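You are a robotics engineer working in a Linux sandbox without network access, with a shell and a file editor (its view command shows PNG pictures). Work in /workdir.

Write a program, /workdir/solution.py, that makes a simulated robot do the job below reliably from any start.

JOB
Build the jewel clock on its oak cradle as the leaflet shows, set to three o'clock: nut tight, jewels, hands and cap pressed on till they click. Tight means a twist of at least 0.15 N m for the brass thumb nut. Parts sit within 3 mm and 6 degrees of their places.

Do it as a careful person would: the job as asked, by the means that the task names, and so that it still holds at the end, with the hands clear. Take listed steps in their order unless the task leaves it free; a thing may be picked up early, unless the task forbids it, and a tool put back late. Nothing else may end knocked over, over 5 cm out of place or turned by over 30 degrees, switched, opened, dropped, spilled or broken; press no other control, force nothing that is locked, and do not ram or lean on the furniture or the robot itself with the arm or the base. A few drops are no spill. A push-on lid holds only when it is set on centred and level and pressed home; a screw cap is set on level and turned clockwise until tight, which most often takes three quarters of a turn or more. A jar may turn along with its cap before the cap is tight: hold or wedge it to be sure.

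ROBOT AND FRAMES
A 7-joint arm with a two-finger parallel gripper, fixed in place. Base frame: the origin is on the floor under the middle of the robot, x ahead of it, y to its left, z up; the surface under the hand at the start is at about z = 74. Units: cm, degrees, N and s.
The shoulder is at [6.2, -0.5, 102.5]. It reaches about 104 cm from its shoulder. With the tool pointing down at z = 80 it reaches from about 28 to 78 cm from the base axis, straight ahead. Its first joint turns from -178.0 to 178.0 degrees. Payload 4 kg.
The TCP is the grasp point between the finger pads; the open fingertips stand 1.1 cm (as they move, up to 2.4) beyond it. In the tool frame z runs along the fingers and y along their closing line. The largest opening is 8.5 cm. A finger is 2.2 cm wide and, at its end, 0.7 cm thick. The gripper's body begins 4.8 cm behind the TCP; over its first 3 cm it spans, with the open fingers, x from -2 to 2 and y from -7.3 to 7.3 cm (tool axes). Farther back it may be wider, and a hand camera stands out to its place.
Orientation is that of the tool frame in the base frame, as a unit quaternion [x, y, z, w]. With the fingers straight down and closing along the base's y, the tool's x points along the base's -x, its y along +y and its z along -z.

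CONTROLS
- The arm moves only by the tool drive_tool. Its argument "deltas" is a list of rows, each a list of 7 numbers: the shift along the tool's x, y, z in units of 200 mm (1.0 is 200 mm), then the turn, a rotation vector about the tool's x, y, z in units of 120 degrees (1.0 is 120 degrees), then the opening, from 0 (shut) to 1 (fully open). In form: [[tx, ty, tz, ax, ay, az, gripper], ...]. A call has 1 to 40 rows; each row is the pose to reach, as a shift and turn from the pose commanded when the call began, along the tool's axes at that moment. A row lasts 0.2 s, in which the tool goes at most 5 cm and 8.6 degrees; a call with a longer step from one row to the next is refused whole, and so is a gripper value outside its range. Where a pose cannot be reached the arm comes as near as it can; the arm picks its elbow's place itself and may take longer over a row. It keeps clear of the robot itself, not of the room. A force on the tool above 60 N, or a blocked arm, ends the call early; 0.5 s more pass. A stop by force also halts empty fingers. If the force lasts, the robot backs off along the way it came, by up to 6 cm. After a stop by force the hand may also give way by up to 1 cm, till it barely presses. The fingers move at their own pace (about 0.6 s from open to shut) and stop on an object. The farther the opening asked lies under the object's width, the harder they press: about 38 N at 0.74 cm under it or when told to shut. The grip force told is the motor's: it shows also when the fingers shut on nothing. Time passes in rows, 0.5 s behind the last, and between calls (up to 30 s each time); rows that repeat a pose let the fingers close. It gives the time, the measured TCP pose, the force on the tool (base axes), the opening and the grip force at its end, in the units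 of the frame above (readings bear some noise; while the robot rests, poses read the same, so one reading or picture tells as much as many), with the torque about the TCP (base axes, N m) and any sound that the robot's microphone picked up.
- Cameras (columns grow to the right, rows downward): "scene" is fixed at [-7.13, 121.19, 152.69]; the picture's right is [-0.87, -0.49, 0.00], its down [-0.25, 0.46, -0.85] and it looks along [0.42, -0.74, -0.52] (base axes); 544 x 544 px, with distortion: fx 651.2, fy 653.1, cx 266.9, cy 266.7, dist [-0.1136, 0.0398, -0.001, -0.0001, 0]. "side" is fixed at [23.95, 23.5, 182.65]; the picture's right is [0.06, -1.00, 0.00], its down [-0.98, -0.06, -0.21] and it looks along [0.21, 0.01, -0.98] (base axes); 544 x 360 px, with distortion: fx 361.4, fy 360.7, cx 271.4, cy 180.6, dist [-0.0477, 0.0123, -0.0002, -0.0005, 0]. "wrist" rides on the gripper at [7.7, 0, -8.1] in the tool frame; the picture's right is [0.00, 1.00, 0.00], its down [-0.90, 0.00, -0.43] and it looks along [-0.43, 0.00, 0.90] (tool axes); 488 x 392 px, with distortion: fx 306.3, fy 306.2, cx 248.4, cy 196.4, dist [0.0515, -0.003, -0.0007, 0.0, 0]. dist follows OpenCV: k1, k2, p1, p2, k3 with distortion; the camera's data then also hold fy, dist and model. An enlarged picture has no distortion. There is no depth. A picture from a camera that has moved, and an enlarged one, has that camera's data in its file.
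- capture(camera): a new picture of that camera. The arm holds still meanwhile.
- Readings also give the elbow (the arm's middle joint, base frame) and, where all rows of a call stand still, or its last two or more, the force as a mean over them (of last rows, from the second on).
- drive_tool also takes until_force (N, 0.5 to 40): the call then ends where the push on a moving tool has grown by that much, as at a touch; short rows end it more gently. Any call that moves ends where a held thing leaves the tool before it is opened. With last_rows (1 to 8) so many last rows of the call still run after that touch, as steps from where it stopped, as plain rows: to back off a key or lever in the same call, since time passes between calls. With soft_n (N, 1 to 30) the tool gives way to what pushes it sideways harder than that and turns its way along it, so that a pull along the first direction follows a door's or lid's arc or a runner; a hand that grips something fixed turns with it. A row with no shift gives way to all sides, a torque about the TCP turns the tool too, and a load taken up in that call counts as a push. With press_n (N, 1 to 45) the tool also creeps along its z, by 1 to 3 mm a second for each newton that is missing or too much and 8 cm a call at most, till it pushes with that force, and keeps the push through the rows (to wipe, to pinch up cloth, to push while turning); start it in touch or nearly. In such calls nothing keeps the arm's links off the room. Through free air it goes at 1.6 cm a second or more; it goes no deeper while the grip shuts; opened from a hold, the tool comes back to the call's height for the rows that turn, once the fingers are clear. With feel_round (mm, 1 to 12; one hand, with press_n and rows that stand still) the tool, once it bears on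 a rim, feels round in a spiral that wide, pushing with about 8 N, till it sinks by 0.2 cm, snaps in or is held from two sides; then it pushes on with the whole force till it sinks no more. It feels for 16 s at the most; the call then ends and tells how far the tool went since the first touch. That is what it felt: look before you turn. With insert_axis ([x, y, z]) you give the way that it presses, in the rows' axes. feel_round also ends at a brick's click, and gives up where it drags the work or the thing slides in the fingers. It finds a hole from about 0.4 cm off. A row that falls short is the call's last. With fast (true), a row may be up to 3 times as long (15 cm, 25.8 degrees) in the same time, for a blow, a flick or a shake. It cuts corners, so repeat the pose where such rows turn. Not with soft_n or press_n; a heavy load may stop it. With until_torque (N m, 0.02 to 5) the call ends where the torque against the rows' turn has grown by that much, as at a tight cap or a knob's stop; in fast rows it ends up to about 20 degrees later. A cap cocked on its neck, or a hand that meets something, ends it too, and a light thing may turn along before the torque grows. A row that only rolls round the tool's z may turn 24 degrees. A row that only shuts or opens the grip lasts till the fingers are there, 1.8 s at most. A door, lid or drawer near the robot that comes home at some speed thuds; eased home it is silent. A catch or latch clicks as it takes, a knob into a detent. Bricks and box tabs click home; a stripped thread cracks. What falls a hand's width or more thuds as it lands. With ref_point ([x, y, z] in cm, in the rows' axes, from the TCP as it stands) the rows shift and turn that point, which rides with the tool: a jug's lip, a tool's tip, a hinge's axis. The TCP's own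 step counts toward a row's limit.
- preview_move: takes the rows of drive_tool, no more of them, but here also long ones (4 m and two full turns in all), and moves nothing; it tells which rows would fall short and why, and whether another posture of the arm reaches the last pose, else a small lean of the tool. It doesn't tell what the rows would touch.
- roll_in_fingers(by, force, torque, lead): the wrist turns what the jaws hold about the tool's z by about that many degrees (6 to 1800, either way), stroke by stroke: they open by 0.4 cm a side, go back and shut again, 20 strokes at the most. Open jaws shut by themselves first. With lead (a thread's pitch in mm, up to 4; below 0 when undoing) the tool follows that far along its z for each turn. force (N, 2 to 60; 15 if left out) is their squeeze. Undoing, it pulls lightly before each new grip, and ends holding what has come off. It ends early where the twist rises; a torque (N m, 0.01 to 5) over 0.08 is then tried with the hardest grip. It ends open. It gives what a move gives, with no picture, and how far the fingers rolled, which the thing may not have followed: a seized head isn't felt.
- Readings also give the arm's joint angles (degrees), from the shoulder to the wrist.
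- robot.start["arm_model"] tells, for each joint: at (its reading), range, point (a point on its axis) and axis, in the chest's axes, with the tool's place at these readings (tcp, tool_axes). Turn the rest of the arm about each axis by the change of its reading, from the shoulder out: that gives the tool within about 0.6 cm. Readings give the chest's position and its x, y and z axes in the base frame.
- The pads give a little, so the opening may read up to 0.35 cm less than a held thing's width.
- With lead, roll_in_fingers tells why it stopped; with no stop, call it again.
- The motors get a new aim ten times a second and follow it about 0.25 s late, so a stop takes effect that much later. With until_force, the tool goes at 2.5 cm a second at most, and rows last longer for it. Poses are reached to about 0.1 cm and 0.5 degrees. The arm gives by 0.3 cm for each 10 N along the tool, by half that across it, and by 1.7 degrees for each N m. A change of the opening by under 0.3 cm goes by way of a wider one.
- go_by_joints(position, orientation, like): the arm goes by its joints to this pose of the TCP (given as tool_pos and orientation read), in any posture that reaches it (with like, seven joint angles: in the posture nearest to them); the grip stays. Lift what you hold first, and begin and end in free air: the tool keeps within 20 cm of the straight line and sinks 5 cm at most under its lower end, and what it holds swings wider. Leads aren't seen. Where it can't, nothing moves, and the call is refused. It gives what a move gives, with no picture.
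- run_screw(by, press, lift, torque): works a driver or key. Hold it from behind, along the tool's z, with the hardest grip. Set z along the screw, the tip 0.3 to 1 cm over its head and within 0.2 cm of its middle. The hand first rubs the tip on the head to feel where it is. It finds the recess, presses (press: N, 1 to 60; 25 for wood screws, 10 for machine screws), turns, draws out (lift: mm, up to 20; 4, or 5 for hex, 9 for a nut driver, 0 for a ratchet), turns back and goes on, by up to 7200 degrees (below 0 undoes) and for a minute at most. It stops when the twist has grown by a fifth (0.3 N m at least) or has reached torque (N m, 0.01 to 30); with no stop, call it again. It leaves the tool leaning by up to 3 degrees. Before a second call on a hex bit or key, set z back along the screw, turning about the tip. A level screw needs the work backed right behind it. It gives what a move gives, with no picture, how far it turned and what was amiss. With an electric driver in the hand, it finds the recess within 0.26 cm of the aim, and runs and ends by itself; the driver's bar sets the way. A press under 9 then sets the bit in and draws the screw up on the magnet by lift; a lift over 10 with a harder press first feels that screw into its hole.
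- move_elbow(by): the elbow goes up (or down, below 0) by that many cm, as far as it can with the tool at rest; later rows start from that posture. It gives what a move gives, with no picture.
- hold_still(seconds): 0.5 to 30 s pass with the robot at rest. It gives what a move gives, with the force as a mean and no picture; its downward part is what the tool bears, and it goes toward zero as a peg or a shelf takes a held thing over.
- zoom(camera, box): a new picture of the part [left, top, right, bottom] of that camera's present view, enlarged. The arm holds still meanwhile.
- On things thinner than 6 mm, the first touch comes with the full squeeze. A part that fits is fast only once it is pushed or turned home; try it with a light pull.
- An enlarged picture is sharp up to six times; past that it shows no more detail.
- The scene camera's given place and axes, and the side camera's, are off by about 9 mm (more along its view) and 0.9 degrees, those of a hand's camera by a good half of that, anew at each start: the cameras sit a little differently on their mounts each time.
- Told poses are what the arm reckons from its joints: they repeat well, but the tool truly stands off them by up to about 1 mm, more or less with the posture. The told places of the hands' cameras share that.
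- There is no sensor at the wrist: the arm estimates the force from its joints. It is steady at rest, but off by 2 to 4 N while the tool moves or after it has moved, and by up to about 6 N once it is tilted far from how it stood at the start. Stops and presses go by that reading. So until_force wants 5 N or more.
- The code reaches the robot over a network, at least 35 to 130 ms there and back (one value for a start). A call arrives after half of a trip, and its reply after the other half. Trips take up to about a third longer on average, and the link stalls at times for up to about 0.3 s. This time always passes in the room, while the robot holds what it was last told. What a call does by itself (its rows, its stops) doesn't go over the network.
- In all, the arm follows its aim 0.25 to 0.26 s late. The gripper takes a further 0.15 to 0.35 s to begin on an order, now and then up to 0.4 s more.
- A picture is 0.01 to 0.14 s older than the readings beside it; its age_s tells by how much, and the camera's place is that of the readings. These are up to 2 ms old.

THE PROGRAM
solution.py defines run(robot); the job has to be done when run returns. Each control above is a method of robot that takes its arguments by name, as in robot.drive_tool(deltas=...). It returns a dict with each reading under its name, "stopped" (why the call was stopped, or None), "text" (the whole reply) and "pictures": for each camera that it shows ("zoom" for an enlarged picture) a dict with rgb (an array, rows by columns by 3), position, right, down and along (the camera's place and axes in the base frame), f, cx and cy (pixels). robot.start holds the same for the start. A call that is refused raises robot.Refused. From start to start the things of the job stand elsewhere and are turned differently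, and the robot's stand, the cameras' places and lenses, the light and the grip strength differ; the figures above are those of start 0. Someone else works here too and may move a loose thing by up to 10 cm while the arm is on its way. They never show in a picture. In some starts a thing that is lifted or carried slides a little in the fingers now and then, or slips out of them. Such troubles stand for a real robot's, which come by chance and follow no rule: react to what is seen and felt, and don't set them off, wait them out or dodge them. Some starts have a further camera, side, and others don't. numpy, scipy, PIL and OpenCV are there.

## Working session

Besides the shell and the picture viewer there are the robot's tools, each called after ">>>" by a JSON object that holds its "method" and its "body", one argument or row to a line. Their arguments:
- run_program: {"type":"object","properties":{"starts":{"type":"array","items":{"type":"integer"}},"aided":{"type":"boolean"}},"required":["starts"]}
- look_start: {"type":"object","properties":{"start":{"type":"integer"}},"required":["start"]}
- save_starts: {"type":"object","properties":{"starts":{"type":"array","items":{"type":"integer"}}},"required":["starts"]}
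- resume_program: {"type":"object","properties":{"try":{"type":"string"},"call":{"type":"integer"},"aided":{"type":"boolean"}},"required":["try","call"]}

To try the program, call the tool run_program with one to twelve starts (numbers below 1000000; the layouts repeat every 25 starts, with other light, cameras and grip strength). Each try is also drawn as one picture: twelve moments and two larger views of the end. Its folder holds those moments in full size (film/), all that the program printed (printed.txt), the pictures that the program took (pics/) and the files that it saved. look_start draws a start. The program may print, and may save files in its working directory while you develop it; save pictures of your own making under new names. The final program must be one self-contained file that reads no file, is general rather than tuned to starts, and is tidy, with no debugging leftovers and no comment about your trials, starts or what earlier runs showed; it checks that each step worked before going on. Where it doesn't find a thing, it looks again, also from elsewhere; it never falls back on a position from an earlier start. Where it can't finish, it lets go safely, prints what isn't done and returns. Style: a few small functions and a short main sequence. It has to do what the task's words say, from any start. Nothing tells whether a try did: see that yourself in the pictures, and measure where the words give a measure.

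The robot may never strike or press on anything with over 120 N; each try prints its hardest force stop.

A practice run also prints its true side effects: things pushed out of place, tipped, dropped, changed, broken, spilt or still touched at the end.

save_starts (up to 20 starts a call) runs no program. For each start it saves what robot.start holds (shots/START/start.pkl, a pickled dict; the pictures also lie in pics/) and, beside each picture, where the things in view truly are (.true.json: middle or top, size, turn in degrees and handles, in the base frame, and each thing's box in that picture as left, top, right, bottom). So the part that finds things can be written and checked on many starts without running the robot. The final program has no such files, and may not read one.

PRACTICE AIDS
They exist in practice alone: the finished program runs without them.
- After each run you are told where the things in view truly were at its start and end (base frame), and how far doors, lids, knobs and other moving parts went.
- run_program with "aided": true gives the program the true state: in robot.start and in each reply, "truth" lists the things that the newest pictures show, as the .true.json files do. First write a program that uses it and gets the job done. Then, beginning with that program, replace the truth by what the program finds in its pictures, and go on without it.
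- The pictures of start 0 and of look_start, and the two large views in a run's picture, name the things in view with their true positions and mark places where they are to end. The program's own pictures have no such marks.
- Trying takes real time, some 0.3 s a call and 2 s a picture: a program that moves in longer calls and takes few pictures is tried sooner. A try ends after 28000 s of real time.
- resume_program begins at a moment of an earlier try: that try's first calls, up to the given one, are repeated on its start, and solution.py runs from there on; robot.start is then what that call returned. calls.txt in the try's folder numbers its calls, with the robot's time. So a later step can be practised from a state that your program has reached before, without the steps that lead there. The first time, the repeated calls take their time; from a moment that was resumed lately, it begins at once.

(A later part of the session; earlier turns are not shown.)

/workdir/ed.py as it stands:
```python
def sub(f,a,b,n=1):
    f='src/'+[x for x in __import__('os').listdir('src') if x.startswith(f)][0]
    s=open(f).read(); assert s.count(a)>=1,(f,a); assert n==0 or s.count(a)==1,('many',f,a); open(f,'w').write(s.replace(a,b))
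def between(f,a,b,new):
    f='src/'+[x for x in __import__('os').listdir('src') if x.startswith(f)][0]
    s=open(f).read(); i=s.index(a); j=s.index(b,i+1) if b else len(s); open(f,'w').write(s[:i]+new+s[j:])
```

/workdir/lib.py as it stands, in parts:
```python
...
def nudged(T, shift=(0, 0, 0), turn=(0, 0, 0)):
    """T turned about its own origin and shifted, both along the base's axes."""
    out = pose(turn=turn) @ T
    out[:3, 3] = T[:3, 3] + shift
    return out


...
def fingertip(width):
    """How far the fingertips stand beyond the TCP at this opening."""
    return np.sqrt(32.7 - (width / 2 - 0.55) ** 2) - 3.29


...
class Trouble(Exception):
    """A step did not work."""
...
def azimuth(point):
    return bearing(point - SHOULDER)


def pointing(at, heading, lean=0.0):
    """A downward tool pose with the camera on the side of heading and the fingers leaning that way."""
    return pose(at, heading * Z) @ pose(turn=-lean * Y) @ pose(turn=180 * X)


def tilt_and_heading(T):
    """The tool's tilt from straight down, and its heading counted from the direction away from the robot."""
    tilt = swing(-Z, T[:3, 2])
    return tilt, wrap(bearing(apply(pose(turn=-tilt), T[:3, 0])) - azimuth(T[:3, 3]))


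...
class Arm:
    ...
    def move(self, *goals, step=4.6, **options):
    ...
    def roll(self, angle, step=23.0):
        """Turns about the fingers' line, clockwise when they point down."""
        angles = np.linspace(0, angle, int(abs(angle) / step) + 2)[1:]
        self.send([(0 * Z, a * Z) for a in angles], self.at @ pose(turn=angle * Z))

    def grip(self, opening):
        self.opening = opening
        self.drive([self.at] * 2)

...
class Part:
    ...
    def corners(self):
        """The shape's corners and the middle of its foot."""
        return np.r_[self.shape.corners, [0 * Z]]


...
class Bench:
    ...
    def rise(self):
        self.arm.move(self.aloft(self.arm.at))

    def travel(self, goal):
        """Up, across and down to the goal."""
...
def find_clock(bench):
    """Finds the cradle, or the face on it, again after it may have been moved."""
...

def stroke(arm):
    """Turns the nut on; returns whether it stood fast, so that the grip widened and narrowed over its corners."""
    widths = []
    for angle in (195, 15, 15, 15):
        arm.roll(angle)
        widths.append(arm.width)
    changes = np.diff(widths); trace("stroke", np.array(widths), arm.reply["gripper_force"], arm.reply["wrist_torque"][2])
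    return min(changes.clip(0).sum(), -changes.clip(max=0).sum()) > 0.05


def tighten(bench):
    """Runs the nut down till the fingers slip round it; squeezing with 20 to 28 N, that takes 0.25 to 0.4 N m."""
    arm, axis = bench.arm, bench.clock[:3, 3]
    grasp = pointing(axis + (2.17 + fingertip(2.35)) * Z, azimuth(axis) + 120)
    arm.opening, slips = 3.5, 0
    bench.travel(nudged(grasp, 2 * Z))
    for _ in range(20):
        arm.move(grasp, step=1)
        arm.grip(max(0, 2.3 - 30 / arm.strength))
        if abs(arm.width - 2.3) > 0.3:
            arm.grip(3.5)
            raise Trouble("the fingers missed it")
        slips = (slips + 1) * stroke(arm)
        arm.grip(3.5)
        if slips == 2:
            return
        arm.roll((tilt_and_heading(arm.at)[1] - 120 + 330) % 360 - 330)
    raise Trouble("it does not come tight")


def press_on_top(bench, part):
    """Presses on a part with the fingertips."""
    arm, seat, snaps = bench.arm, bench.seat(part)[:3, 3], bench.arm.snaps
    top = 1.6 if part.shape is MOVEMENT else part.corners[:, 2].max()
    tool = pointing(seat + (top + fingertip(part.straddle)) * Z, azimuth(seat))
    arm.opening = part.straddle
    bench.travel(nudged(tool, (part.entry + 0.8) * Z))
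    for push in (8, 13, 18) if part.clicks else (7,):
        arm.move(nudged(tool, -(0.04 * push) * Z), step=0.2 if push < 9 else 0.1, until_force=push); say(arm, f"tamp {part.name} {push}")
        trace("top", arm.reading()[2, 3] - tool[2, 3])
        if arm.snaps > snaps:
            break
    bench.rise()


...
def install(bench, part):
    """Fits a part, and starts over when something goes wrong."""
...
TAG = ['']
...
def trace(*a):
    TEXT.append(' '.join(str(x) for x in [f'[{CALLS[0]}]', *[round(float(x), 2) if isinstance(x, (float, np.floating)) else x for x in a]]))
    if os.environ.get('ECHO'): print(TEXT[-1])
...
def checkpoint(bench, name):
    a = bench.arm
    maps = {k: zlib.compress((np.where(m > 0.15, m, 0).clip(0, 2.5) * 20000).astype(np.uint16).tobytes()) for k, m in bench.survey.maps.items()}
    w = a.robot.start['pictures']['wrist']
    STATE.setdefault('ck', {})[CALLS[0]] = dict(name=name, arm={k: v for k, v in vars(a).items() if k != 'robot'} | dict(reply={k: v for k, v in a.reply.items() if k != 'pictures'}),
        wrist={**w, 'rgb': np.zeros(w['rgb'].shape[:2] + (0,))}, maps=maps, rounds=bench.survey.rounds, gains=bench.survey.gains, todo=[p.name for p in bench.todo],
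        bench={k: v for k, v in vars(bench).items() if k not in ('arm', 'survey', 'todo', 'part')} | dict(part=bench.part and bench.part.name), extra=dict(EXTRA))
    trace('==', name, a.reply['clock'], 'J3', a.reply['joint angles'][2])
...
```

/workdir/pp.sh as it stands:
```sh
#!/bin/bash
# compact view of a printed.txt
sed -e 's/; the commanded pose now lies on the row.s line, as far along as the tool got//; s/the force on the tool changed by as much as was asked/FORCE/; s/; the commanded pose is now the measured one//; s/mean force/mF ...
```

```bash
cd /workdir; cat src/d_arm.py src/e_setup.py src/g_parts.py; grep -h stroke runs/031_*/trace.txt runs/031_*/printed.txt 2>/dev/null | head -0
```

```text
# ---------------------------------------------------------------- the arm

class Trouble(Exception):
    """A step did not work."""


class Miss(Trouble):
    """The fingers did not get hold of a part."""


class Impasse(Exception):
    """The job cannot go on."""


SHOULDER = np.array([6.0, 0.0, 102.5])
UPPER_ARM, FOREARM, WRIST_TO_TCP, FULL_OPENING = 42.1, 31.4, 31.0, 8.5


def azimuth(point):
    return bearing(point - SHOULDER)


def pointing(at, heading, lean=0.0):
    """A downward tool pose with the camera on the side of heading and the fingers leaning that way."""
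    return pose(at, heading * Z) @ pose(turn=-lean * Y) @ pose(turn=180 * X)


def tilt_and_heading(T):
    """The tool's tilt from straight down, and its heading counted from the direction away from the robot."""
    tilt = swing(-Z, T[:3, 2])
    return tilt, wrap(bearing(apply(pose(turn=-tilt), T[:3, 0])) - azimuth(T[:3, 3]))


def reach_to(T):
    return apply(T, -WRIST_TO_TCP * Z) - SHOULDER


def elbow_of(T):
    """Where the elbow will stand: about in the fingers' plane, and giving way a little to the hand's heading."""
    line = reach_to(T)
    along = (norm(line) ** 2 + UPPER_ARM ** 2 - FOREARM ** 2) / (2 * norm(line))
    out = apply(pose(turn=unit(line) * tilt_and_heading(T)[1] / 4), unit(np.cross(line, np.cross(line, T[:3, 2]))))
    return SHOULDER + unit(line) * along + out * np.sqrt(max(0, UPPER_ARM ** 2 - along ** 2))


def reachable(T):
    """Whether the arm gets to this pose with room to its joint limits."""
    if not 28 < norm(reach_to(T)) < 72.3 or abs(tilt_and_heading(T)[1]) > 160:
        return False
    return norm(swing(SHOULDER + reach_to(T) - elbow_of(T), T[:3, 2])) < 108


def drawn_in(T):
    """The pose, moved toward the robot if it lies past the arm's full stretch."""
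    line = reach_to(T)
    return nudged(T, -max(0, norm(line[:2]) - np.sqrt(72.8 ** 2 - line[2] ** 2)) * toward(bearing(line)))


def line_to(start, goal, step=4.6):
    """Poses along the straight line; the hand turns the way that keeps the wrist off its limit."""
    (tilt0, heading0), (tilt1, heading1) = tilt_and_heading(start), tilt_and_heading(goal)
    first, last = azimuth(start[:3, 3]), azimuth(goal[:3, 3])
    turn, line = heading1 - heading0 + wrap(last - first), (goal - start)[:3, 3]
    count = int(max(norm(line) / step, np.hypot(turn, norm(tilt1 - tilt0)) / 7.0)) + 1
    return [nudged(pointing(start[:3, 3] + k * line, first + heading0 + k * turn), turn=tilt0 + k * (tilt1 - tilt0))
            for k in np.arange(1, count + 1) / count]


class Arm:
    def __init__(self, robot):
        self.robot, self.reply, self.opening, self.settled = robot, robot.start, FULL_OPENING, 0
        self.at = self.reading()
        self.mount, self.fix = inv(self.at) @ camera_pose(robot.start["pictures"]["wrist"]), np.eye(4)
        self.snaps = self.pops = 0  # how many catches were heard to take and to let go
        self.strength = 1  # the hardest grip so far

    def reading(self):
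        return pose(self.reply["tool_pos"], Rotation.from_quat(self.reply["orientation"]).as_rotvec(degrees=True))

    @property
    def width(self):
        return self.reply["grip_width"]

    def ask(self, control, **arguments):
        try:
            reply = getattr(self.robot, control)(**arguments)
        except self.robot.Refused as refusal:
            raise Trouble(f"the robot refused a call ({refusal})") from refusal
        heard = " ".join(line for line in reply["text"].splitlines() if line.startswith("heard"))
        self.snaps += heard.count("snap")
        self.pops += heard.count("pop")
        return reply

    def note(self, reply, meant=None, in_touch=False):
        """Keeps track of the commanded pose: readings are noisy, so in free air they only trim it."""
        self.reply, self.strength = reply, max(self.strength, reply["gripper_force"])
        told = self.reading()
        if meant is not None and in_touch and not reply["stopped"]:
            self.at = meant
        elif meant is None or reply["stopped"] or norm((told - meant)[:3, 3]) > 0.3 or norm(turn_of(told @ inv(meant))) > 1.2:
            self.at, self.settled = told, 1
        else:
            self.settled += 1
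            gain = max(0.15, 1 / self.settled)
            self.at = nudged(meant, gain * (told - meant)[:3, 3], gain * turn_of(told @ inv(meant)))

    def send(self, steps, meant, **options):
        """Drives through (shift, turn) steps in the tool's axes; returns whether a touch ended the call."""
        rows = [[*map(float, shift / 20), *map(float, turn / 120), float(self.opening / FULL_OPENING)] for shift, turn in steps]
        reply = self.ask("drive_tool", deltas=rows, **options)
        if not options and not reply["stopped"] and norm(reply["tool_pos"] - meant[:3, 3]) > 0.2:
            reply = self.ask("drive_tool", deltas=[[0] * 6 + rows[-1][6:]])  # lets the arm catch up
        self.note(reply, None if "press_n" in options else meant, bool(options))
        if "left the tool" in reply["text"]:
            raise Trouble("it slipped out of the fingers")
        if reply["stopped"] and not options:
            raise Trouble(f"the arm was stopped ({reply['stopped']})")
        return bool(reply["stopped"])

    def drive(self, poses, **options):
        steps = [inv(self.at) @ T for T in poses]
        return self.send([(S[:3, 3], turn_of(S)) for S in steps], poses[-1], **options)

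    def move(self, *goals, step=4.6, **options):
        goals = [drawn_in(goal) for goal in goals]
        poses = [T for start, goal in zip((self.at, *goals), goals) for T in line_to(start, goal, step)]
        while poses:
            turned = [k for k, T in enumerate(poses[:40]) if norm(turn_of(inv(self.at) @ T)) > 165]
            count = turned[0] if turned else 40
            if self.drive(poses[:count], **options):
                return True
            poses = poses[count:]
        return False

    def roll(self, angle, step=23.0):
        """Turns about the fingers' line, clockwise when they point down."""
        angles = np.linspace(0, angle, int(abs(angle) / step) + 2)[1:]
        self.send([(0 * Z, a * Z) for a in angles], self.at @ pose(turn=angle * Z))

    def grip(self, opening):
        self.opening = opening
        self.drive([self.at] * 2)

    def unwind(self, goal):
        """Goes by the joints to the plain elbow-up posture."""
        like = [azimuth(goal[:3, 3]), 20, 0, 85, 0, 70, tilt_and_heading(goal)[1]]
        self.note(self.ask("go_by_joints", position=goal[:3, 3].tolist(), like=[float(a) for a in like],
                           orientation=Rotation.from_matrix(goal[:3, :3]).as_quat().tolist()))

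    def sags(self):
        """Whether the elbow has swung aside; under a leaning hand that is as it should be."""
        return abs(self.reply["joint angles"][2]) > 35 and norm(tilt_and_heading(self.at)[0]) < 20

    def is_wound_up(self):
        """Whether the wrist has flipped over or stands at a limit."""
        twist, bend, roll = self.reply["joint angles"][4:]
        return abs(twist) > 90 and bend < 0 or max(abs(twist), abs(roll)) > 173

    def straighten(self, middle):
        """In free air, brings the arm back to its plain posture; it unwinds high over the bench's middle."""
        if self.is_wound_up():
            spot = SHOULDER + 50 * toward(azimuth(middle))
            over = nudged(self.at, spot - self.at[:3, 3], wrap(azimuth(spot) - azimuth(self.at[:3, 3])) * Z)
            self.move(nudged(self.at, 5 * Z), over); trace("UNWIND", self.reply["joint angles"])
            self.unwind(pointing(spot + 3 * Z, azimuth(spot))); trace("unwound", self.reply["joint angles"])
        elif self.sags():
            self.note(self.ask("move_elbow", by=20))

    def picture(self, point=None, half=None):
        """A picture reaching half cm above and below the point, or the whole view."""
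        wrist = self.robot.start["pictures"]["wrist"]
        size = np.array(wrist["rgb"].shape[1::-1], float)
        middle, reach = size / 2, size / 2
        if point is not None:
            q = apply(inv(self.at @ self.mount @ self.fix), point)
            reach = reach * np.clip(half / q[2] * wrist["f"] / reach[1], 1 / 6, 1)
            middle = np.clip(q[:2] / q[2] * wrist["f"] + (wrist["cx"], wrist["cy"]), reach, size - reach)
        reply = self.ask("zoom", camera="wrist", box=[*map(float, middle - reach), *map(float, middle + reach)])
        view = View(reply["pictures"]["zoom"], self.mount, self.fix, self.width)
        if self.fix[0, 3]:  # once calibrated, a picture tells the tool's pose better than a reading
            self.at = nudged(self.at, 0.6 * (view.tool - self.at)[:3, 3], 0.3 * turn_of(view.tool @ inv(self.at)))
            self.settled = 5
        return view

    def viewpoint(self, point, distance, heading=0.0, lean=0.0, aside=0.0, slant=18.0):
        """A pose from which the camera sees the point, slant degrees off the fingers' line and aside cm to one side."""
        sight = distance * np.array([-np.sin(np.radians(slant)), 0, np.cos(np.radians(slant))]) + aside * Y
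        for extra in range(0, 50, 5):
            T = nudged(pointing(point, azimuth(point) + heading, lean), turn=-extra * toward(azimuth(point) + 90))
            T = T @ pose(-sight - (self.mount @ self.fix)[:3, 3])
            if reachable(T):
                return T
        raise Trouble("a place is out of sight")


# ---------------------------------------------------------------- getting to know the bench

def overhead(arm, point, height):
    """A whole picture taken straight down, with the point in its upper part, clear of the fingers."""
    lean = np.degrees(np.arccos(arm.mount[2, 2]))
    inward = min(norm((point - SHOULDER)[:2]) - 0.27 * height, 70)
    spot = np.r_[SHOULDER[:2], point[2] + height] + inward * toward(azimuth(point))
    return pointing(spot, azimuth(point), lean) @ pose(-arm.mount[:3, 3])


def find_cradle(arm):
    """Looks down where the scene camera points, then around there, until the cradle shows."""
    scene, top = arm.robot.start["pictures"]["scene"], 77.5
    middle = scene["position"] + scene["along"] * (top - scene["position"][2]) / scene["along"][2]
    for k, (turn, radius) in enumerate([(5, 60), (30, 60), (-20, 60), (5, 45), (5, 75), (55, 60), (-45, 60)]):
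        spot = np.r_[SHOULDER[:2], top] + radius * toward(azimuth(middle) + turn)
        (arm.move if k else arm.unwind)(overhead(arm, spot, 45))
        view = arm.picture()
        guesses = search([view], CRADLE, [pose(spot, yaw * Z) for yaw in range(0, 360, 3)], 20)
        rough = best_fit([view], CRADLE, guesses[:8], LEVEL)
        if support([view], CRADLE, rough)[0] > 0.45:
            return rough
    raise Trouble("the cradle is not to be seen")


def feel_height(arm, point):
    """Touches a level surface near the point with shut fingers and returns its height."""
    arm.opening = 0
    above = pointing(point + (fingertip(0) + 0.7) * Z, azimuth(point))
    arm.move(nudged(above, 3 * Z), above)
    for _ in range(3):  # a stop well short of the surface is only noise
        if not arm.move(nudged(above, -1.3 * Z), step=0.1, until_force=6):
            raise Trouble("the cradle's top was not felt")
        height = arm.picture().tool[2, 3] - fingertip(0)
        if height < point[2] + 0.2:
            break
    arm.move(nudged(above, 6 * Z))
    return height


def calibrate(arm, cradle):
    """Fits the camera's true seat on the hand and the cradle's pose to views of the pocket from all round."""
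    views, matches, mounts = [], [], []
    for distance, heading, lean, aside in [(30, 0, 0, 11), (30, 0, 0, -11), (19, 0, 0, 0), (21, 80, 0, 0),
                                           (21, -80, 0, 0), (23, 0, 22, 0)]:
        arm.move(arm.viewpoint(cradle[:3, 3], distance, heading, lean, aside))
        view = arm.picture(apply(cradle, 0.8 * X), 6)
        guesses = [nudged(cradle, turn=yaw * Z) for yaw in (-2, 0, 2)]
        seen = best_fit([view], POCKET, search([view], POCKET, guesses, 2.5), LEVEL)
        if support([view], POCKET, seen)[0] > 0.5:
            points, pixels, normals, _, offsets, strengths = view.match(POCKET, seen, 2)
            matches.append((apply(inv(seen), points), pixels + normals * offsets[:, None], normals * strengths[:, None]))
            views.append(view)
            mounts.append(inv(arm.reading()) @ view.told)
    if len(views) < 5:
        raise Trouble("the cradle's pocket does not show clearly")

    def misses(x):
        for view in views:
            view.camera = view.told @ pose(x[:3], x[3:6])
        T = nudged(cradle, x[6:9], x[9] * Z)
        return np.concatenate([((v.project(apply(T, p)) - at) * n).sum(1) for v, (p, at, n) in zip(views, matches)])

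    mean = np.mean(mounts, 0)
    arm.mount = pose(mean[:3, 3], turn_of(mean))
    x = least_squares(misses, np.zeros(10), loss="soft_l1").x
    trace("calibrated", x, np.std(misses(x)))
    rise = feel_height(arm, apply(nudged(cradle, x[6:9], x[9] * Z), -6 * X)) - cradle[2, 3]
    x = np.insert(least_squares(lambda x: misses(np.insert(x, 8, rise)), np.delete(x, 8), loss="soft_l1").x, 8, rise)
    arm.fix = pose(x[:3], x[3:6])
    trace("calibrated", x, np.std(misses(x)))
    return nudged(cradle, x[6:9], x[9] * Z)


# ---------------------------------------------------------------- the parts, in the leaflet's order

@dataclass(eq=False)
class Part:
    name: str
    kind: str            # which map of the survey shows it
    shape: Shape
    turns: list          # the ways it may lie
    seat: np.ndarray     # its place in the clock's frame
    mark: Shape          # what shows that place while the part hangs over it
    entry: float         # how far above its seat it comes free
    width: float         # across the round side that the fingers take
    side: tuple          # from where to where that side reaches, along the part's axis
    keep: float          # the fingers stay above this height of the part while they fit it
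    folds: int = 0       # in how many turns about its axis it looks much the same; 0 if its turn is free
    short: float = 0     # how far above its seat it is let go
    shut: float = 0      # the opening asked while it is held
    straddle: float = 0  # the opening with which the fingertips press on its top
    clicks: bool = False

    @property
    def middle(self):
        return np.mean(self.side) * Z

    @property
    def radius(self):
        return norm(self.shape.corners[:, :2]).max()

    @property
    def corners(self):
        """The shape's corners and the middle of its foot."""
        return np.r_[self.shape.corners, [0 * Z]]


def turns(yaws, *tilts):
    return [pose(turn=yaw * Z) @ pose(turn=tilt) for tilt in tilts for yaw in yaws]


def propped(yaws, *steeper):
    tips = [*product([15], range(0, 360, 90)), *product(steeper, range(0, 360, 45))]
    return [tilt @ T for T in turns(yaws, 0 * X) for tilt in turns([0], 0 * X, *[tip * toward(a) for tip, a in tips])]


FLAT = turns([0], 0 * X) + turns(range(0, 360, 15), 25 * Y, 90 * Y)
TUMBLED = turns([0], 0 * X, 180 * X) + turns(range(0, 360, 15), 90 * Y)
STREWN = [T @ pose(turn=roll * X) for pitch, roll in [(0, 0), (-9, 0), (-18, 0), (8, 180), (8, 90), (8, -90), (-8, 35), (-8, -35)]
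          for T in turns(range(0, 360, 5), pitch * Y)]

PARTS = [
    Part("movement", "movement", MOVEMENT, propped(range(0, 90, 6), 28) + turns(range(0, 360, 6), 90 * X), pose(-2 * Z), POCKET,
         entry=2.0, width=0.8, side=(2.5, 4.6), keep=2.5, folds=4, straddle=1.3),
    Part("rubber ring", "ring", RING, FLAT, pose(-0.4 * Z), SHAFT_IN_POCKET,
         entry=5.6, width=2.35, side=(-0.3, 0.4), keep=-0.3, short=0.75, shut=1.8, straddle=1.2),
    Part("face", "face", FACE, propped(range(0, 30, 3)), pose(), None,
         entry=5.2, width=4.4, side=(0.75, 1.6), keep=0.75, folds=12, straddle=1.5),
    Part("washer", "washer", WASHER, FLAT, pose(1.6 * Z), SHAFT_IN_BOSS,
         entry=3.6, width=2.75, side=(-0.3, 0.4), keep=-0.3, short=0.75, straddle=1.2),
    Part("nut", "nut", NUT, FLAT, pose(2.0 * Z), SHAFT_IN_BOSS,
         entry=3.2, width=2.35, side=(0, 0.8), keep=0.1, short=0.5, straddle=1.2),
    *[Part(f"{colour} jewel at {hour or 12}", colour, JEWEL, TUMBLED, pose(SOCKETS[hour]), FACE,
           entry=0.5, width=2.0, side=(0.15, 1.24), keep=0.6, clicks=True) for hour, colour in enumerate(2 * list(HUES))],
    Part("hour hand", "hand", HOUR, STREWN, pose(2.95 * Z, -90 * Z), FACE,
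         entry=2.3, width=1.6, side=(0.1, 0.85), keep=0.2, folds=1, straddle=0.75, clicks=True),
    Part("minute hand", "hand", MINUTE, STREWN, pose(3.85 * Z), FACE,
         entry=1.4, width=1.6, side=(0.1, 0.85), keep=0.2, folds=1, straddle=0.55, clicks=True),
    Part("cap", "cap", CAP, TUMBLED, pose(4.8 * Z), FACE,
         entry=0.5, width=1.35, side=(0, 0.95), keep=0.15, clicks=True),
]
```

```bash
cd /workdir; for s in 26 28 29 30 32 35 37; do echo == $s; ./pp.sh 031_start$s zzz 200 | grep -E "stroke|seated nut|TROUBLE|clock " | tail -9 | tr '\n' '|' ; echo; done
```

```text
== 26
[200] stroke [2.24 2.24 2.24 2.24] 36.0 0.06|[208] stroke [2.37 2.37 2.37 2.37] 36.0 0.2|[216] stroke [2.37 2.37 2.37 2.37] 30.5 0.08|[224] stroke [2.24 2.24 2.24 2.24] 36.2 0.01|[232] stroke [2.37 2.37 2.37 2.37] 36.3 -0.11|[240] stroke [2.41 2.41 2.41 2.41] 30.7 0.04|[248] stroke [2.37 2.24 2.37 2.37] 36.7 0.2|[256] stroke [2.37 2.2 2.37 2.37] 35.1 0.06|[264] seated nut 0.71 [-0.11 -0.03 0.01 -0.14 -0.71 -5.68]|
== 28
[209] stroke [2.35 2.35 2.35 2.35] 25.3 -0.14|[217] stroke [2.19 2.19 2.19 2.19] 24.5 -0.16|[225] stroke [2.35 2.35 2.24 2.24] 24.4 0.08|[233] stroke [2.35 2.35 2.35 2.35] 25.6 -0.05|[241] stroke [2.35 2.35 2.35 2.35] 25.8 -0.08|[249] stroke [2.19 2.19 2.19 2.19] 24.5 -0.04|[257] stroke [2.24 2.35 2.4 2.24] 20.7 -0.16|[265] stroke [2.27 2.32 2.4 2.27] 22.0 -0.12|[273] seated nut 0.71 [-0.02 0.07 0.04 0.03 -0.47 -1.8]|
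== 29
[197] stroke [2.2 2.2 2.2 2.2] 34.5 -0.12|[205] stroke [2.2 2.2 2.2 2.2] 33.5 -0.07|[213] stroke [2.2 2.2 2.2 2.2] 34.3 -0.1|[221] stroke [2.2 2.2 2.2 2.2] 34.1 -0.1|[229] stroke [2.24 2.28 2.39 2.37] 35.2 -0.16|[237] stroke [2.37 2.24 2.39 2.37] 32.7 -0.06|[245] stroke [2.37 2.24 2.39 2.37] 34.9 -0.08|[253] seated nut 0.71 [-0.07 0.02 0.06 0.11 -0.69 -7.6]|[520] TROUBLE minute hand the fingers missed it|
== 30
[207] stroke [2.21 2.21 2.21 2.21] 33.2 0.02|[215] stroke [2.35 2.35 2.35 2.35] 27.6 -0.06|[223] stroke [2.35 2.35 2.35 2.35] 27.4 -0.01|[231] stroke [2.24 2.24 2.24 2.24] 33.2 0.03|[239] stroke [2.35 2.35 2.35 2.35] 27.6 -0.04|[247] stroke [2.27 2.32 2.41 2.27] 29.0 0.01|[255] stroke [2.27 2.32 2.41 2.32] 33.4 -0.01|[263] seated nut 0.73 [0.05 0.04 0.19 -0.15 -0.66 -2.72]|[548] TROUBLE hour hand the fingers missed it|
== 32
[197] stroke [2.35 2.35 2.35 2.35] 36.0 0.16|[205] stroke [2.35 2.35 2.35 2.35] 29.3 0.01|[213] stroke [2.21 2.21 2.21 2.21] 36.2 0.06|[221] stroke [2.35 2.35 2.35 2.35] 36.0 0.07|[229] stroke [2.41 2.41 2.41 2.41] 29.9 0.08|[237] stroke [2.24 2.24 2.24 2.24] 36.0 -0.03|[245] stroke [2.31 2.41 2.28 2.31] 33.7 0.47|[253] stroke [2.28 2.41 2.31 2.28] 35.9 0.41|[261] seated nut 0.73 [0.09 0.07 0.12 -0.26 -0.64 -2.72]|
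== 35
[203] stroke [2.21 2.21 2.21 2.21] 24.7 -0.18|[211] stroke [2.37 2.37 2.37 2.37] 25.0 0.05|[219] stroke [2.39 2.39 2.39 2.39] 24.4 -0.01|[227] stroke [2.23 2.23 2.23 2.23] 25.2 -0.04|[235] stroke [2.37 2.37 2.37 2.37] 24.7 -0.1|[243] stroke [2.39 2.39 2.39 2.39] 24.6 -0.09|[251] stroke [2.21 2.37 2.37 2.23] 24.9 0.19|[259] stroke [2.23 2.37 2.39 2.23] 24.8 -0.03|[267] seated nut 0.74 [-0.01 -0.04 -0.06 0.03 -0.64 -4.14]|
== 37
[216] stroke [2.37 2.37 2.37 2.37] 27.5 -0.02|[224] stroke [2.39 2.39 2.39 2.39] 28.0 -0.3|[232] stroke [2.23 2.23 2.23 2.23] 33.2 -0.09|[240] stroke [2.37 2.37 2.37 2.37] 27.9 -0.02|[248] stroke [2.23 2.39 2.37 2.23] 31.3 0.3|[256] stroke [2.23 2.39 2.37 2.23] 29.9 0.33|[264] seated nut 0.7 [-0.01 0.04 0.11 -0.17 -0.6 3.2]|[546] TROUBLE minute hand it slipped out of the fingers|[557] clock 0.69 [-0.02 0.01 0 0. 0.01 -0.2]|
```

```bash
cd /workdir; for s in 26 28 29 30 32 35; do echo == $s; ./pp.sh 031_start$s zzz 170 | grep -B5 -A7 -E "TROUBLE" | head -16; done
```

```text
== 26
[81] try 0.53 [4. 28.83 -1.9]
[85] recognise face True 0.88 [4. 28.47 -2.65 0 0 -0.02]
[85] hold 0.23 0.17 [np.float64(375.01335769822055), 0] 0.0 -9.73
[87] above 0.76 [0.06 0.04 0 0 0 -0.06] [0.04 0.01 -0.05 0.07 0.08 -0.14]
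[91] grip 2.44 37.2
[92] TROUBLE face the fingers missed it
[99] try 0.87 [1.83 22.33 -1.9]
[103] recognise face True 0.84 [0.99 22.32 -2.65 -0.09 0.04 -1.58]
[103] hold 0.23 0.16 [np.float64(376.5877878965307), 0] -0.0 -5.6
[105] above 0.76 [0.03 0.02 0 0 0 -0.03] [0 -0.03 0 -0.1 -0.04 -0.13]
[108] grip 4.28 36.6
[112] in hand 0.73 [0.01 -0.07 0.09 -0.17 -0.2 -0.25] 4.28
[114] in F [-0.8, 0.7, 2.2] Tz 0.04 w 4.28 
== 28
[86] try 0.39 [4. 28.33 -1.9]
[90] recognise face True 0.81 [4.05 28.55 -2.73 0.04 0 0.01]
[90] hold 0.71 1.27 [np.float64(390.0055386297836), 15] 15.0 -12.53
[93] above 0.69 [0. -0.06 0 0 0 0] [0.01 0.01 0 0.01 0.09 -0.01]
[97] grip 2.4 43.1
[98] TROUBLE face the fingers missed it
[105] try 0.95 [4. 21.83 -1.9]
[109] recognise face True 0.81 [4.17 21.28 -2.69 0.1 -0.04 1.8]
[109] hold 0.46 0.46 [np.float64(388.2024045142909), 5] 5.0 -8.32
[112] above 0.67 [-0.01 -0.05 0 0 0 0] [0 0.01 0 -0.08 -0.07 -0.15]
[116] grip 4.4 42.4
[120] in hand 0.72 [-0.07 0.06 0.06 0.19 0.1 -0.28] 4.4
[122] in F [1.4, 0.2, 4.7] Tz -0.15 w 4.4 
== 29
[514] recognise minute hand True 0.79 [0.62 20.26 -1.81 -61.59 -92.57 94.49]
[514] hold none
[514] hold 1.62 3.01 [np.float64(261.69523197732497), -50] 40.0 3.81
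[516] above 0.87 [0.02 0 0.05 0.12 0.84 0] [0.02 0.03 -0.01 0.06 -0.18 0.19]
[519] grip 0.0 27.8
[520] TROUBLE minute hand the fingers missed it
[527] try 1.64 [0.67 21.83 -1.9]
[531] hub 0.87 [0.51 0.5]
[531] recognise minute hand True 0.91 [0.69 22.07 -2.59 0.81 -0.66 -145.3]
[531] hold 0.56 1.1 [22.5, 0] -0.0 -151.53
[533] above 0.85 [0 -0.02 0 0 0. 0.05] [0 0.05 0.02 -0.09 0.01 -0.08]
[536] grip 1.48 35.0
[540] in hand 0.68 [-0.07 -0.05 0.05 0.19 -1.13 0] 1.48
== 30
[541] hub 0.66 [0.53 0.29]
[541] recognise hour hand True 0.79 [5.8 -28.71 -2.46 0.55 0.33 -34.17]
[541] hold 0.56 0.54 [22.5, 0] 0.0 5.24
[544] above 0.81 [0.05 -0.08 0 0 0 0.14] [-0.01 0.01 -0.01 0.03 -0.03 0.07]
[547] grip 0.0 27.8
[548] TROUBLE hour hand the fingers missed it
[555] try 1.74 [-2.17 -33.17 -1.9]
[559] hub 0.76 [0.54 0.28]
[559] recognise hour hand False 0.87 [-2.19 -33.33 -2.47 0.2 1.29 152.49]
[564] try 1.96 [5.5 -19.33 -1.9]
[568] hub 0.79 [0.53 0.35]
[568] recognise hour hand True 0.87 [5.64 -19.45 -2.45 0.15 0.49 -31.74]
[568] hold 0.56 0.51 [22.5, 0] 0.0 0.07
== 32
[81] == next face 132.9 J3 5.6
[81] try 0.46 [4. 29. -1.9]
[85] recognise face True 0.86 [4.03 28.57 -2.59 0.37 0.28 -0.01]
[85] hold 0.23 0.16 [np.float64(359.99974779069913), 0] -0.0 -23.02
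[87] above 0.24 [0.02 -0.73 0 0 0 -0.05] [0.03 0 -0.05 -0.06 -0.1 -0.07]
[87] TROUBLE face it has been moved
[94] try 1.05 [6.33 30.17 -1.9]
[98] recognise face True 0.87 [6.34 30.46 -2.56 0.26 0.28 -0.9]
[98] hold 0.46 0.56 [np.float64(360.875850055719), 5] 5.0 -23.65
[101] above 0.79 [0.05 -0.07 0 0. 0 0.] [0. 0.01 0.02 0.07 -0.12 -0.08]
[104] grip 4.39 36.6
[108] in hand 0.77 [0.02 0.05 0.06 0.12 0.01 0.17] 4.39
[110] in F [-0.8, -1.5, 4.1] Tz 0.24 w 4.39 
== 35
[81] try 0.59 [7. 27.33 -1.9]
[85] recognise face True 0.86 [6.83 27.12 -2.58 0.35 -0.08 104.68]
[85] hold 0.65 1.32 [np.float64(330.31768251130836), 10] 10.0 50.05
[87] above 0.75 [-0.03 -0.03 0 0. 0 -0.03] [-0.03 0 -0.01 0 0.02 -0.07]
[90] grip 4.39 24.5
[92] TROUBLE face it slipped out of the fingers
[100] try 1.15 [7.33 26.83 -1.9]
[104] recognise face True 0.85 [7.28 26.83 -2.64 0.28 0.02 104.72]
[104] hold 0.65 1.33 [np.float64(285.28586886564307), 10] 10.0 5.62
[107] above 0.82 [-0.06 -0.07 0 0. 0 -0.02] [0.01 0.01 0 0.05 0.04 -0.06]
[111] grip 4.23 24.4
[115] in hand 0.73 [-0.02 0.1 0.02 0.16 -0.55 0.22] 4.23
[117] in F [-0.3, 0.2, 0.6] Tz -0.02 w 4.23 stopped in row 30: FORCE
```

```bash
cd /workdir; cp -r src old/src_031; cat ed.py; cat fin.py; cat mk.sh; cat x0.py; cat x8.py; cat head.txt
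```

```text
def sub(f,a,b,n=1):
    f='src/'+[x for x in __import__('os').listdir('src') if x.startswith(f)][0]
    s=open(f).read(); assert s.count(a)>=1,(f,a); assert n==0 or s.count(a)==1,('many',f,a); open(f,'w').write(s.replace(a,b))
def between(f,a,b,new):
    f='src/'+[x for x in __import__('os').listdir('src') if x.startswith(f)][0]
    s=open(f).read(); i=s.index(a); j=s.index(b,i+1) if b else len(s); open(f,'w').write(s[:i]+new+s[j:])
"""Builds final.py from src without the development hooks."""
import ast, glob, re
src = ''.join(open(f).read() for f in sorted(glob.glob('src/[a-y]_*.py')))
def dev(node):
    text = ast.unparse(node)
    return bool(re.match(r'(trace|say|checkpoint)\(|TAG\[0\] =|LOG and |note = ', text))
lines = src.split('\n')
off = [0]
for l in lines: off.append(off[-1] + len(l) + 1)
span = lambda n: (off[n.lineno - 1] + n.col_offset, off[n.end_lineno - 1] + n.end_col_offset)
cuts = []
for n in ast.walk(ast.parse(src)):
    if isinstance(n, (ast.Expr, ast.Assign)) and dev(n): cuts.append((*span(n), '\0'))
    if isinstance(n, ast.Call) and getattr(n.func, 'id', '') == 'shown':
        a, b = span(n); c, d = span(n.args[2]); cuts += [(a, c, ''), (d, b, '')]
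gone = [c for c in cuts if c[2]]
cuts = [c for c in cuts if c[2] or not any(a <= c[0] < b for a, b, _ in gone)]
for a, b, new in sorted(cuts, reverse=True): src = src[:a] + new + src[b:]
src = re.sub(r'; \0', '', src)
src = re.sub(r'\n *\0(?=\n)', '', src)
assert '\0' not in src, [l for l in src.split('\n') if '\0' in l]
src = src[:src.index('\n\ndef run(robot)')].replace('def main(robot)', 'def run(robot)')
src = src.replace('restore(robot, BLOB) if BLOB else Bench(Arm(Proxy(robot)))', 'Bench(Arm(robot))')
src = open('head.txt').read() + src
open('final.py', 'w').write(src)
ast.parse(src); print(len(src.split('\n')), 'lines; longest', max(map(len, src.split('\n'))))
for w in ('trace', 'say(', 'shown(', 'LOG', 'TAG', 'BLOB', 'open(', 'pickle'): assert w not in src, w
#!/bin/bash
# dev build: all of src + an experiment file; with RUN CALL also the checkpoint to resume from
cat src/[a-y]_*.py src/z_dev.py > lib.py; cp lib.py solution.py
python3 - "$2" "$3" >> solution.py <<'PY'
import sys,pickle,base64
if sys.argv[1]:
    S=pickle.load(open(f'runs/{sys.argv[1]}/log.pkl','rb'))[1]; n=int(sys.argv[2])
    print('BLOB =',repr(base64.b64encode(pickle.dumps((n,S['ck'][n])))))
else: print('BLOB = None')
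PY
cat $1 >> solution.py; python3 -c "import ast;ast.parse(open('solution.py').read())"; date


# stress test: every part is let fall once somewhere on its way
DROPPED = set()
RNG = np.random.default_rng(int(time.time()))
P_DROP = lambda part: 0.25 if part.shape is JEWEL else 1 if part.clicks else 0.4
_travel = Bench.travel
def _dropping(self, goal):
    arm = self.arm
    if self.part and self.part.name not in DROPPED:
        DROPPED.add(self.part.name)
        if RNG.random() < P_DROP(self.part):
            def cut(*goals, **k):
                if len(goals) < 4:
                    return Arm.move(arm, *goals, **k)
                del arm.move
                n = max(2, round(len(goals) * RNG.uniform(0.3, 1.1)))
                arm.move(*goals[:n], **k)
                trace("DROP", self.part.name, rel(arm.at @ self.held, self.clock)[:3])
                arm.grip(arm.width + 1.0); arm.grip(0)
                raise Trouble("dropped for the test")
            arm.move = cut
    _travel(self, goal)
Bench.travel = _dropping
_print = print
def print(*a):
    if "for the test" not in str(a[0]): _print(*a)
"""Builds the jewel clock on its cradle and sets it to three o'clock.

The hand's camera is calibrated on the cradle's pocket and a survey maps where the parts lie. Then, in the
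leaflet's order, each part is found by fitting its outline to close pictures, turned upright if need be,
measured again in the fingers, set on its seat by feel, and checked by its click or in a picture.
"""
```

```bash
cd /workdir; cat src/z_dev.py; cat x9.py
```

```text
# ---- development hooks
import os, pickle, time, traceback, base64, zlib
np.set_printoptions(precision=2, suppress=True, linewidth=170)
LOG = []
TAG = ['']
CALLS = [0]
def trace(*a):
    TEXT.append(' '.join(str(x) for x in [f'[{CALLS[0]}]', *[round(float(x), 2) if isinstance(x, (float, np.floating)) else x for x in a]]))
    if os.environ.get('ECHO'): print(TEXT[-1])
TEXT = []
_vinit = View.__init__
def _logged(self, picture, mount, fix, width):
    _vinit(self, picture, mount, fix, width)
    self.n = len(LOG)
    LOG.append(dict(picture={k: v for k, v in picture.items() if k != 'rgb'}, png=cv2.imencode('.png', picture['rgb'])[1].tobytes(), mount=mount, fix=fix, width=width, tag=TAG[0], call=CALLS[0], fits=[]))
View.__init__ = _logged
STATE = {}
def dump():
    pickle.dump((LOG, STATE), open('log.pkl', 'wb')); open('trace.txt', 'w').write('\n'.join(TEXT) + '\n')
def shown(views, shape, T):
    name = [k for k, v in globals().items() if v is shape]
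    for v in views:
        if hasattr(v, 'n') and v.n < len(LOG): LOG[v.n]['fits'].append((v.outline(shape, T)[1]))
    return T
def rel(T, ref=np.eye(4)):
    D = inv(ref) @ T
    return np.r_[D[:3, 3], turn_of(D)].round(2)
class Proxy:
    def __init__(self, robot, verbose=False):
        self._r, self.start, self.Refused, self.verbose = robot, robot.start, robot.Refused, verbose
    def __getattr__(self, name):
        def call(**k):
            r = getattr(self._r, name)(**k)
            CALLS[0] += 1
            STATE.setdefault('calls', []).append((CALLS[0], name, {a: b for a, b in k.items() if a != 'deltas'}, r['text']))
            return r
        return call
def say(arm, what):
    r = arm.reply
    skip = ('tool_pos','force','wrist_torque','grip_width','gripper_force','stopped','text','pictures','orientation','joint angles','elbow','chest position','chest axes','clock',"joints allow a turn about the tool's z of")
    extra = [l for l in r['text'].split('\n') if l.split(':')[0] not in skip]
    text = '|'.join(l for l in extra if not l.startswith('mean force')).replace("; the commanded pose now lies on the row's line, as far along as the tool got", '').replace('the force on the tool changed by as much as was asked', 'FORCE').replace('; the commanded pose is now the measured one', '').replace('the torque grew by the amount asked', 'TORQUE')
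    trace(what, 'F', r['force'], 'Tz', r['wrist_torque'][2], 'w', r['grip_width'], text[:300])
def checkpoint(bench, name):
    a = bench.arm
    maps = {k: zlib.compress((np.where(m > 0.15, m, 0).clip(0, 2.5) * 20000).astype(np.uint16).tobytes()) for k, m in bench.survey.maps.items()}
    w = a.robot.start['pictures']['wrist']
    STATE.setdefault('ck', {})[CALLS[0]] = dict(name=name, arm={k: v for k, v in vars(a).items() if k != 'robot'} | dict(reply={k: v for k, v in a.reply.items() if k != 'pictures'}),
        wrist={**w, 'rgb': np.zeros(w['rgb'].shape[:2] + (0,))}, maps=maps, rounds=bench.survey.rounds, gains=bench.survey.gains, todo=[p.name for p in bench.todo],
        bench={k: v for k, v in vars(bench).items() if k not in ('arm', 'survey', 'todo', 'part')} | dict(part=bench.part and bench.part.name), extra=dict(EXTRA))
    trace('==', name, a.reply['clock'], 'J3', a.reply['joint angles'][2])
EXTRA = {}
def restore(robot, blob):
    call, c = pickle.loads(base64.b64decode(blob))
    CALLS[0] = call
    p = Proxy(robot); p.start = {**robot.start, 'pictures': {'wrist': c['wrist']}}
    a = Arm.__new__(Arm); vars(a).update(c['arm']); a.robot = p; a.strength = getattr(a, 'strength', 37)
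    if 'clicks' in c['arm']: a.snaps, a.pops = a.clicks, 0; c['bench']['runout'] = np.array([-0.08, 0, 0])
    b = Bench.__new__(Bench); vars(b).update(c['bench']); b.arm = a
    b.tried = getattr(b, 'tried', []); b.part = b.part and [q for q in PARTS if q.name == b.part][0]
    b.survey = Survey(a, b.frame); b.survey.rounds = c['rounds']; b.survey.gains = c.get('gains', np.ones(3) / 255)
    b.survey.maps = {k: np.frombuffer(zlib.decompress(m), np.uint16).reshape(PLAN.shape[:2]) / 20000 for k, m in c['maps'].items()}
    b.todo = [q for q in PARTS if q.name in c['todo']]
    EXTRA.update(c['extra'])
    return b

def main(robot):
    bench = restore(robot, BLOB); arm = bench.arm
    arm.reply = robot.start; arm.at = arm.reading(); arm.opening = min(8.5, arm.width)
    try:
        FIRST(bench)
        for _ in range(COUNT):
            TAG[0] = bench.todo[0].name; checkpoint(bench, "next " + bench.todo[0].name)
            install(bench, bench.todo[0]); bench.todo.pop(0)
    except (Trouble, Impasse) as t:
        print("END", t)
    stand_clear(bench)
```

```bash
cd /workdir; python3 - <<'E'
from ed import *
between('j_','def stroke(arm):','def press_on_top','''def stroke(arm):
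    """Turns the nut on in steps; returns whether it stood fast, so that the grip rose and fell over two of its corners."""
    widths = [arm.width]
    for _ in range(13):
        arm.roll(18)
        widths.append(arm.width)
        changes = np.diff(widths)
        if min(changes.clip(0).sum(), -changes.clip(max=0).sum()) > 0.2:
            trace("tight", np.array(widths), arm.reply["gripper_force"], arm.reply["wrist_torque"][2])
            return True
    trace("stroke", np.array(widths), arm.reply["gripper_force"], arm.reply["wrist_torque"][2])
    return False


def tighten(bench):
    """Runs the nut down till the fingers slip round it: their squeeze of about 22 N makes that about 0.3 N m."""
    arm, axis = bench.arm, bench.clock[:3, 3]
    grasp = pointing(axis + (2.17 + fingertip(2.35)) * Z, azimuth(axis) + 120)
    arm.opening = 3.5
    bench.travel(nudged(grasp, 2 * Z))
    for _ in range(20):
        arm.move(grasp, step=1)
        arm.grip(max(0, 2.3 - 24 / arm.strength))
        if abs(arm.width - 2.3) > 0.3:
            arm.grip(3.5)
            raise Trouble("the fingers missed it")
        tight = stroke(arm)
        arm.grip(3.5)
        if tight:
            return
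        arm.roll((tilt_and_heading(arm.at)[1] - 120 + 330) % 360 - 330)
    raise Trouble("it does not come tight")


''')
sub('j_','''        tighten(bench)
    bench.rise()
''','''        tighten(bench)
        find_clock(bench)
    bench.rise()
''')
E
cat > xt.py <<'E'

# records the torque through the strokes, and stops after the first jewel
_roll = Arm.roll
TQ = []
def _r(self, angle, step=23.0):
    _roll(self, angle, step)
    if angle == 18: TQ.append((self.width, self.reply["wrist_torque"][2]))
    elif TQ: trace("tq", np.array(TQ)[:, 1]); TQ.clear()
Arm.roll = _r
def build(bench):
    for _ in range(6):
        TAG[0] = bench.todo[0].name; checkpoint(bench, "next " + bench.todo[0].name)
        install(bench, bench.todo[0]); bench.todo.pop(0)
        if TQ: trace("tq", np.array(TQ)[:, 1]); TQ.clear()
E
./mk.sh xt.py
```

```text
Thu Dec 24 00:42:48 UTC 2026
```

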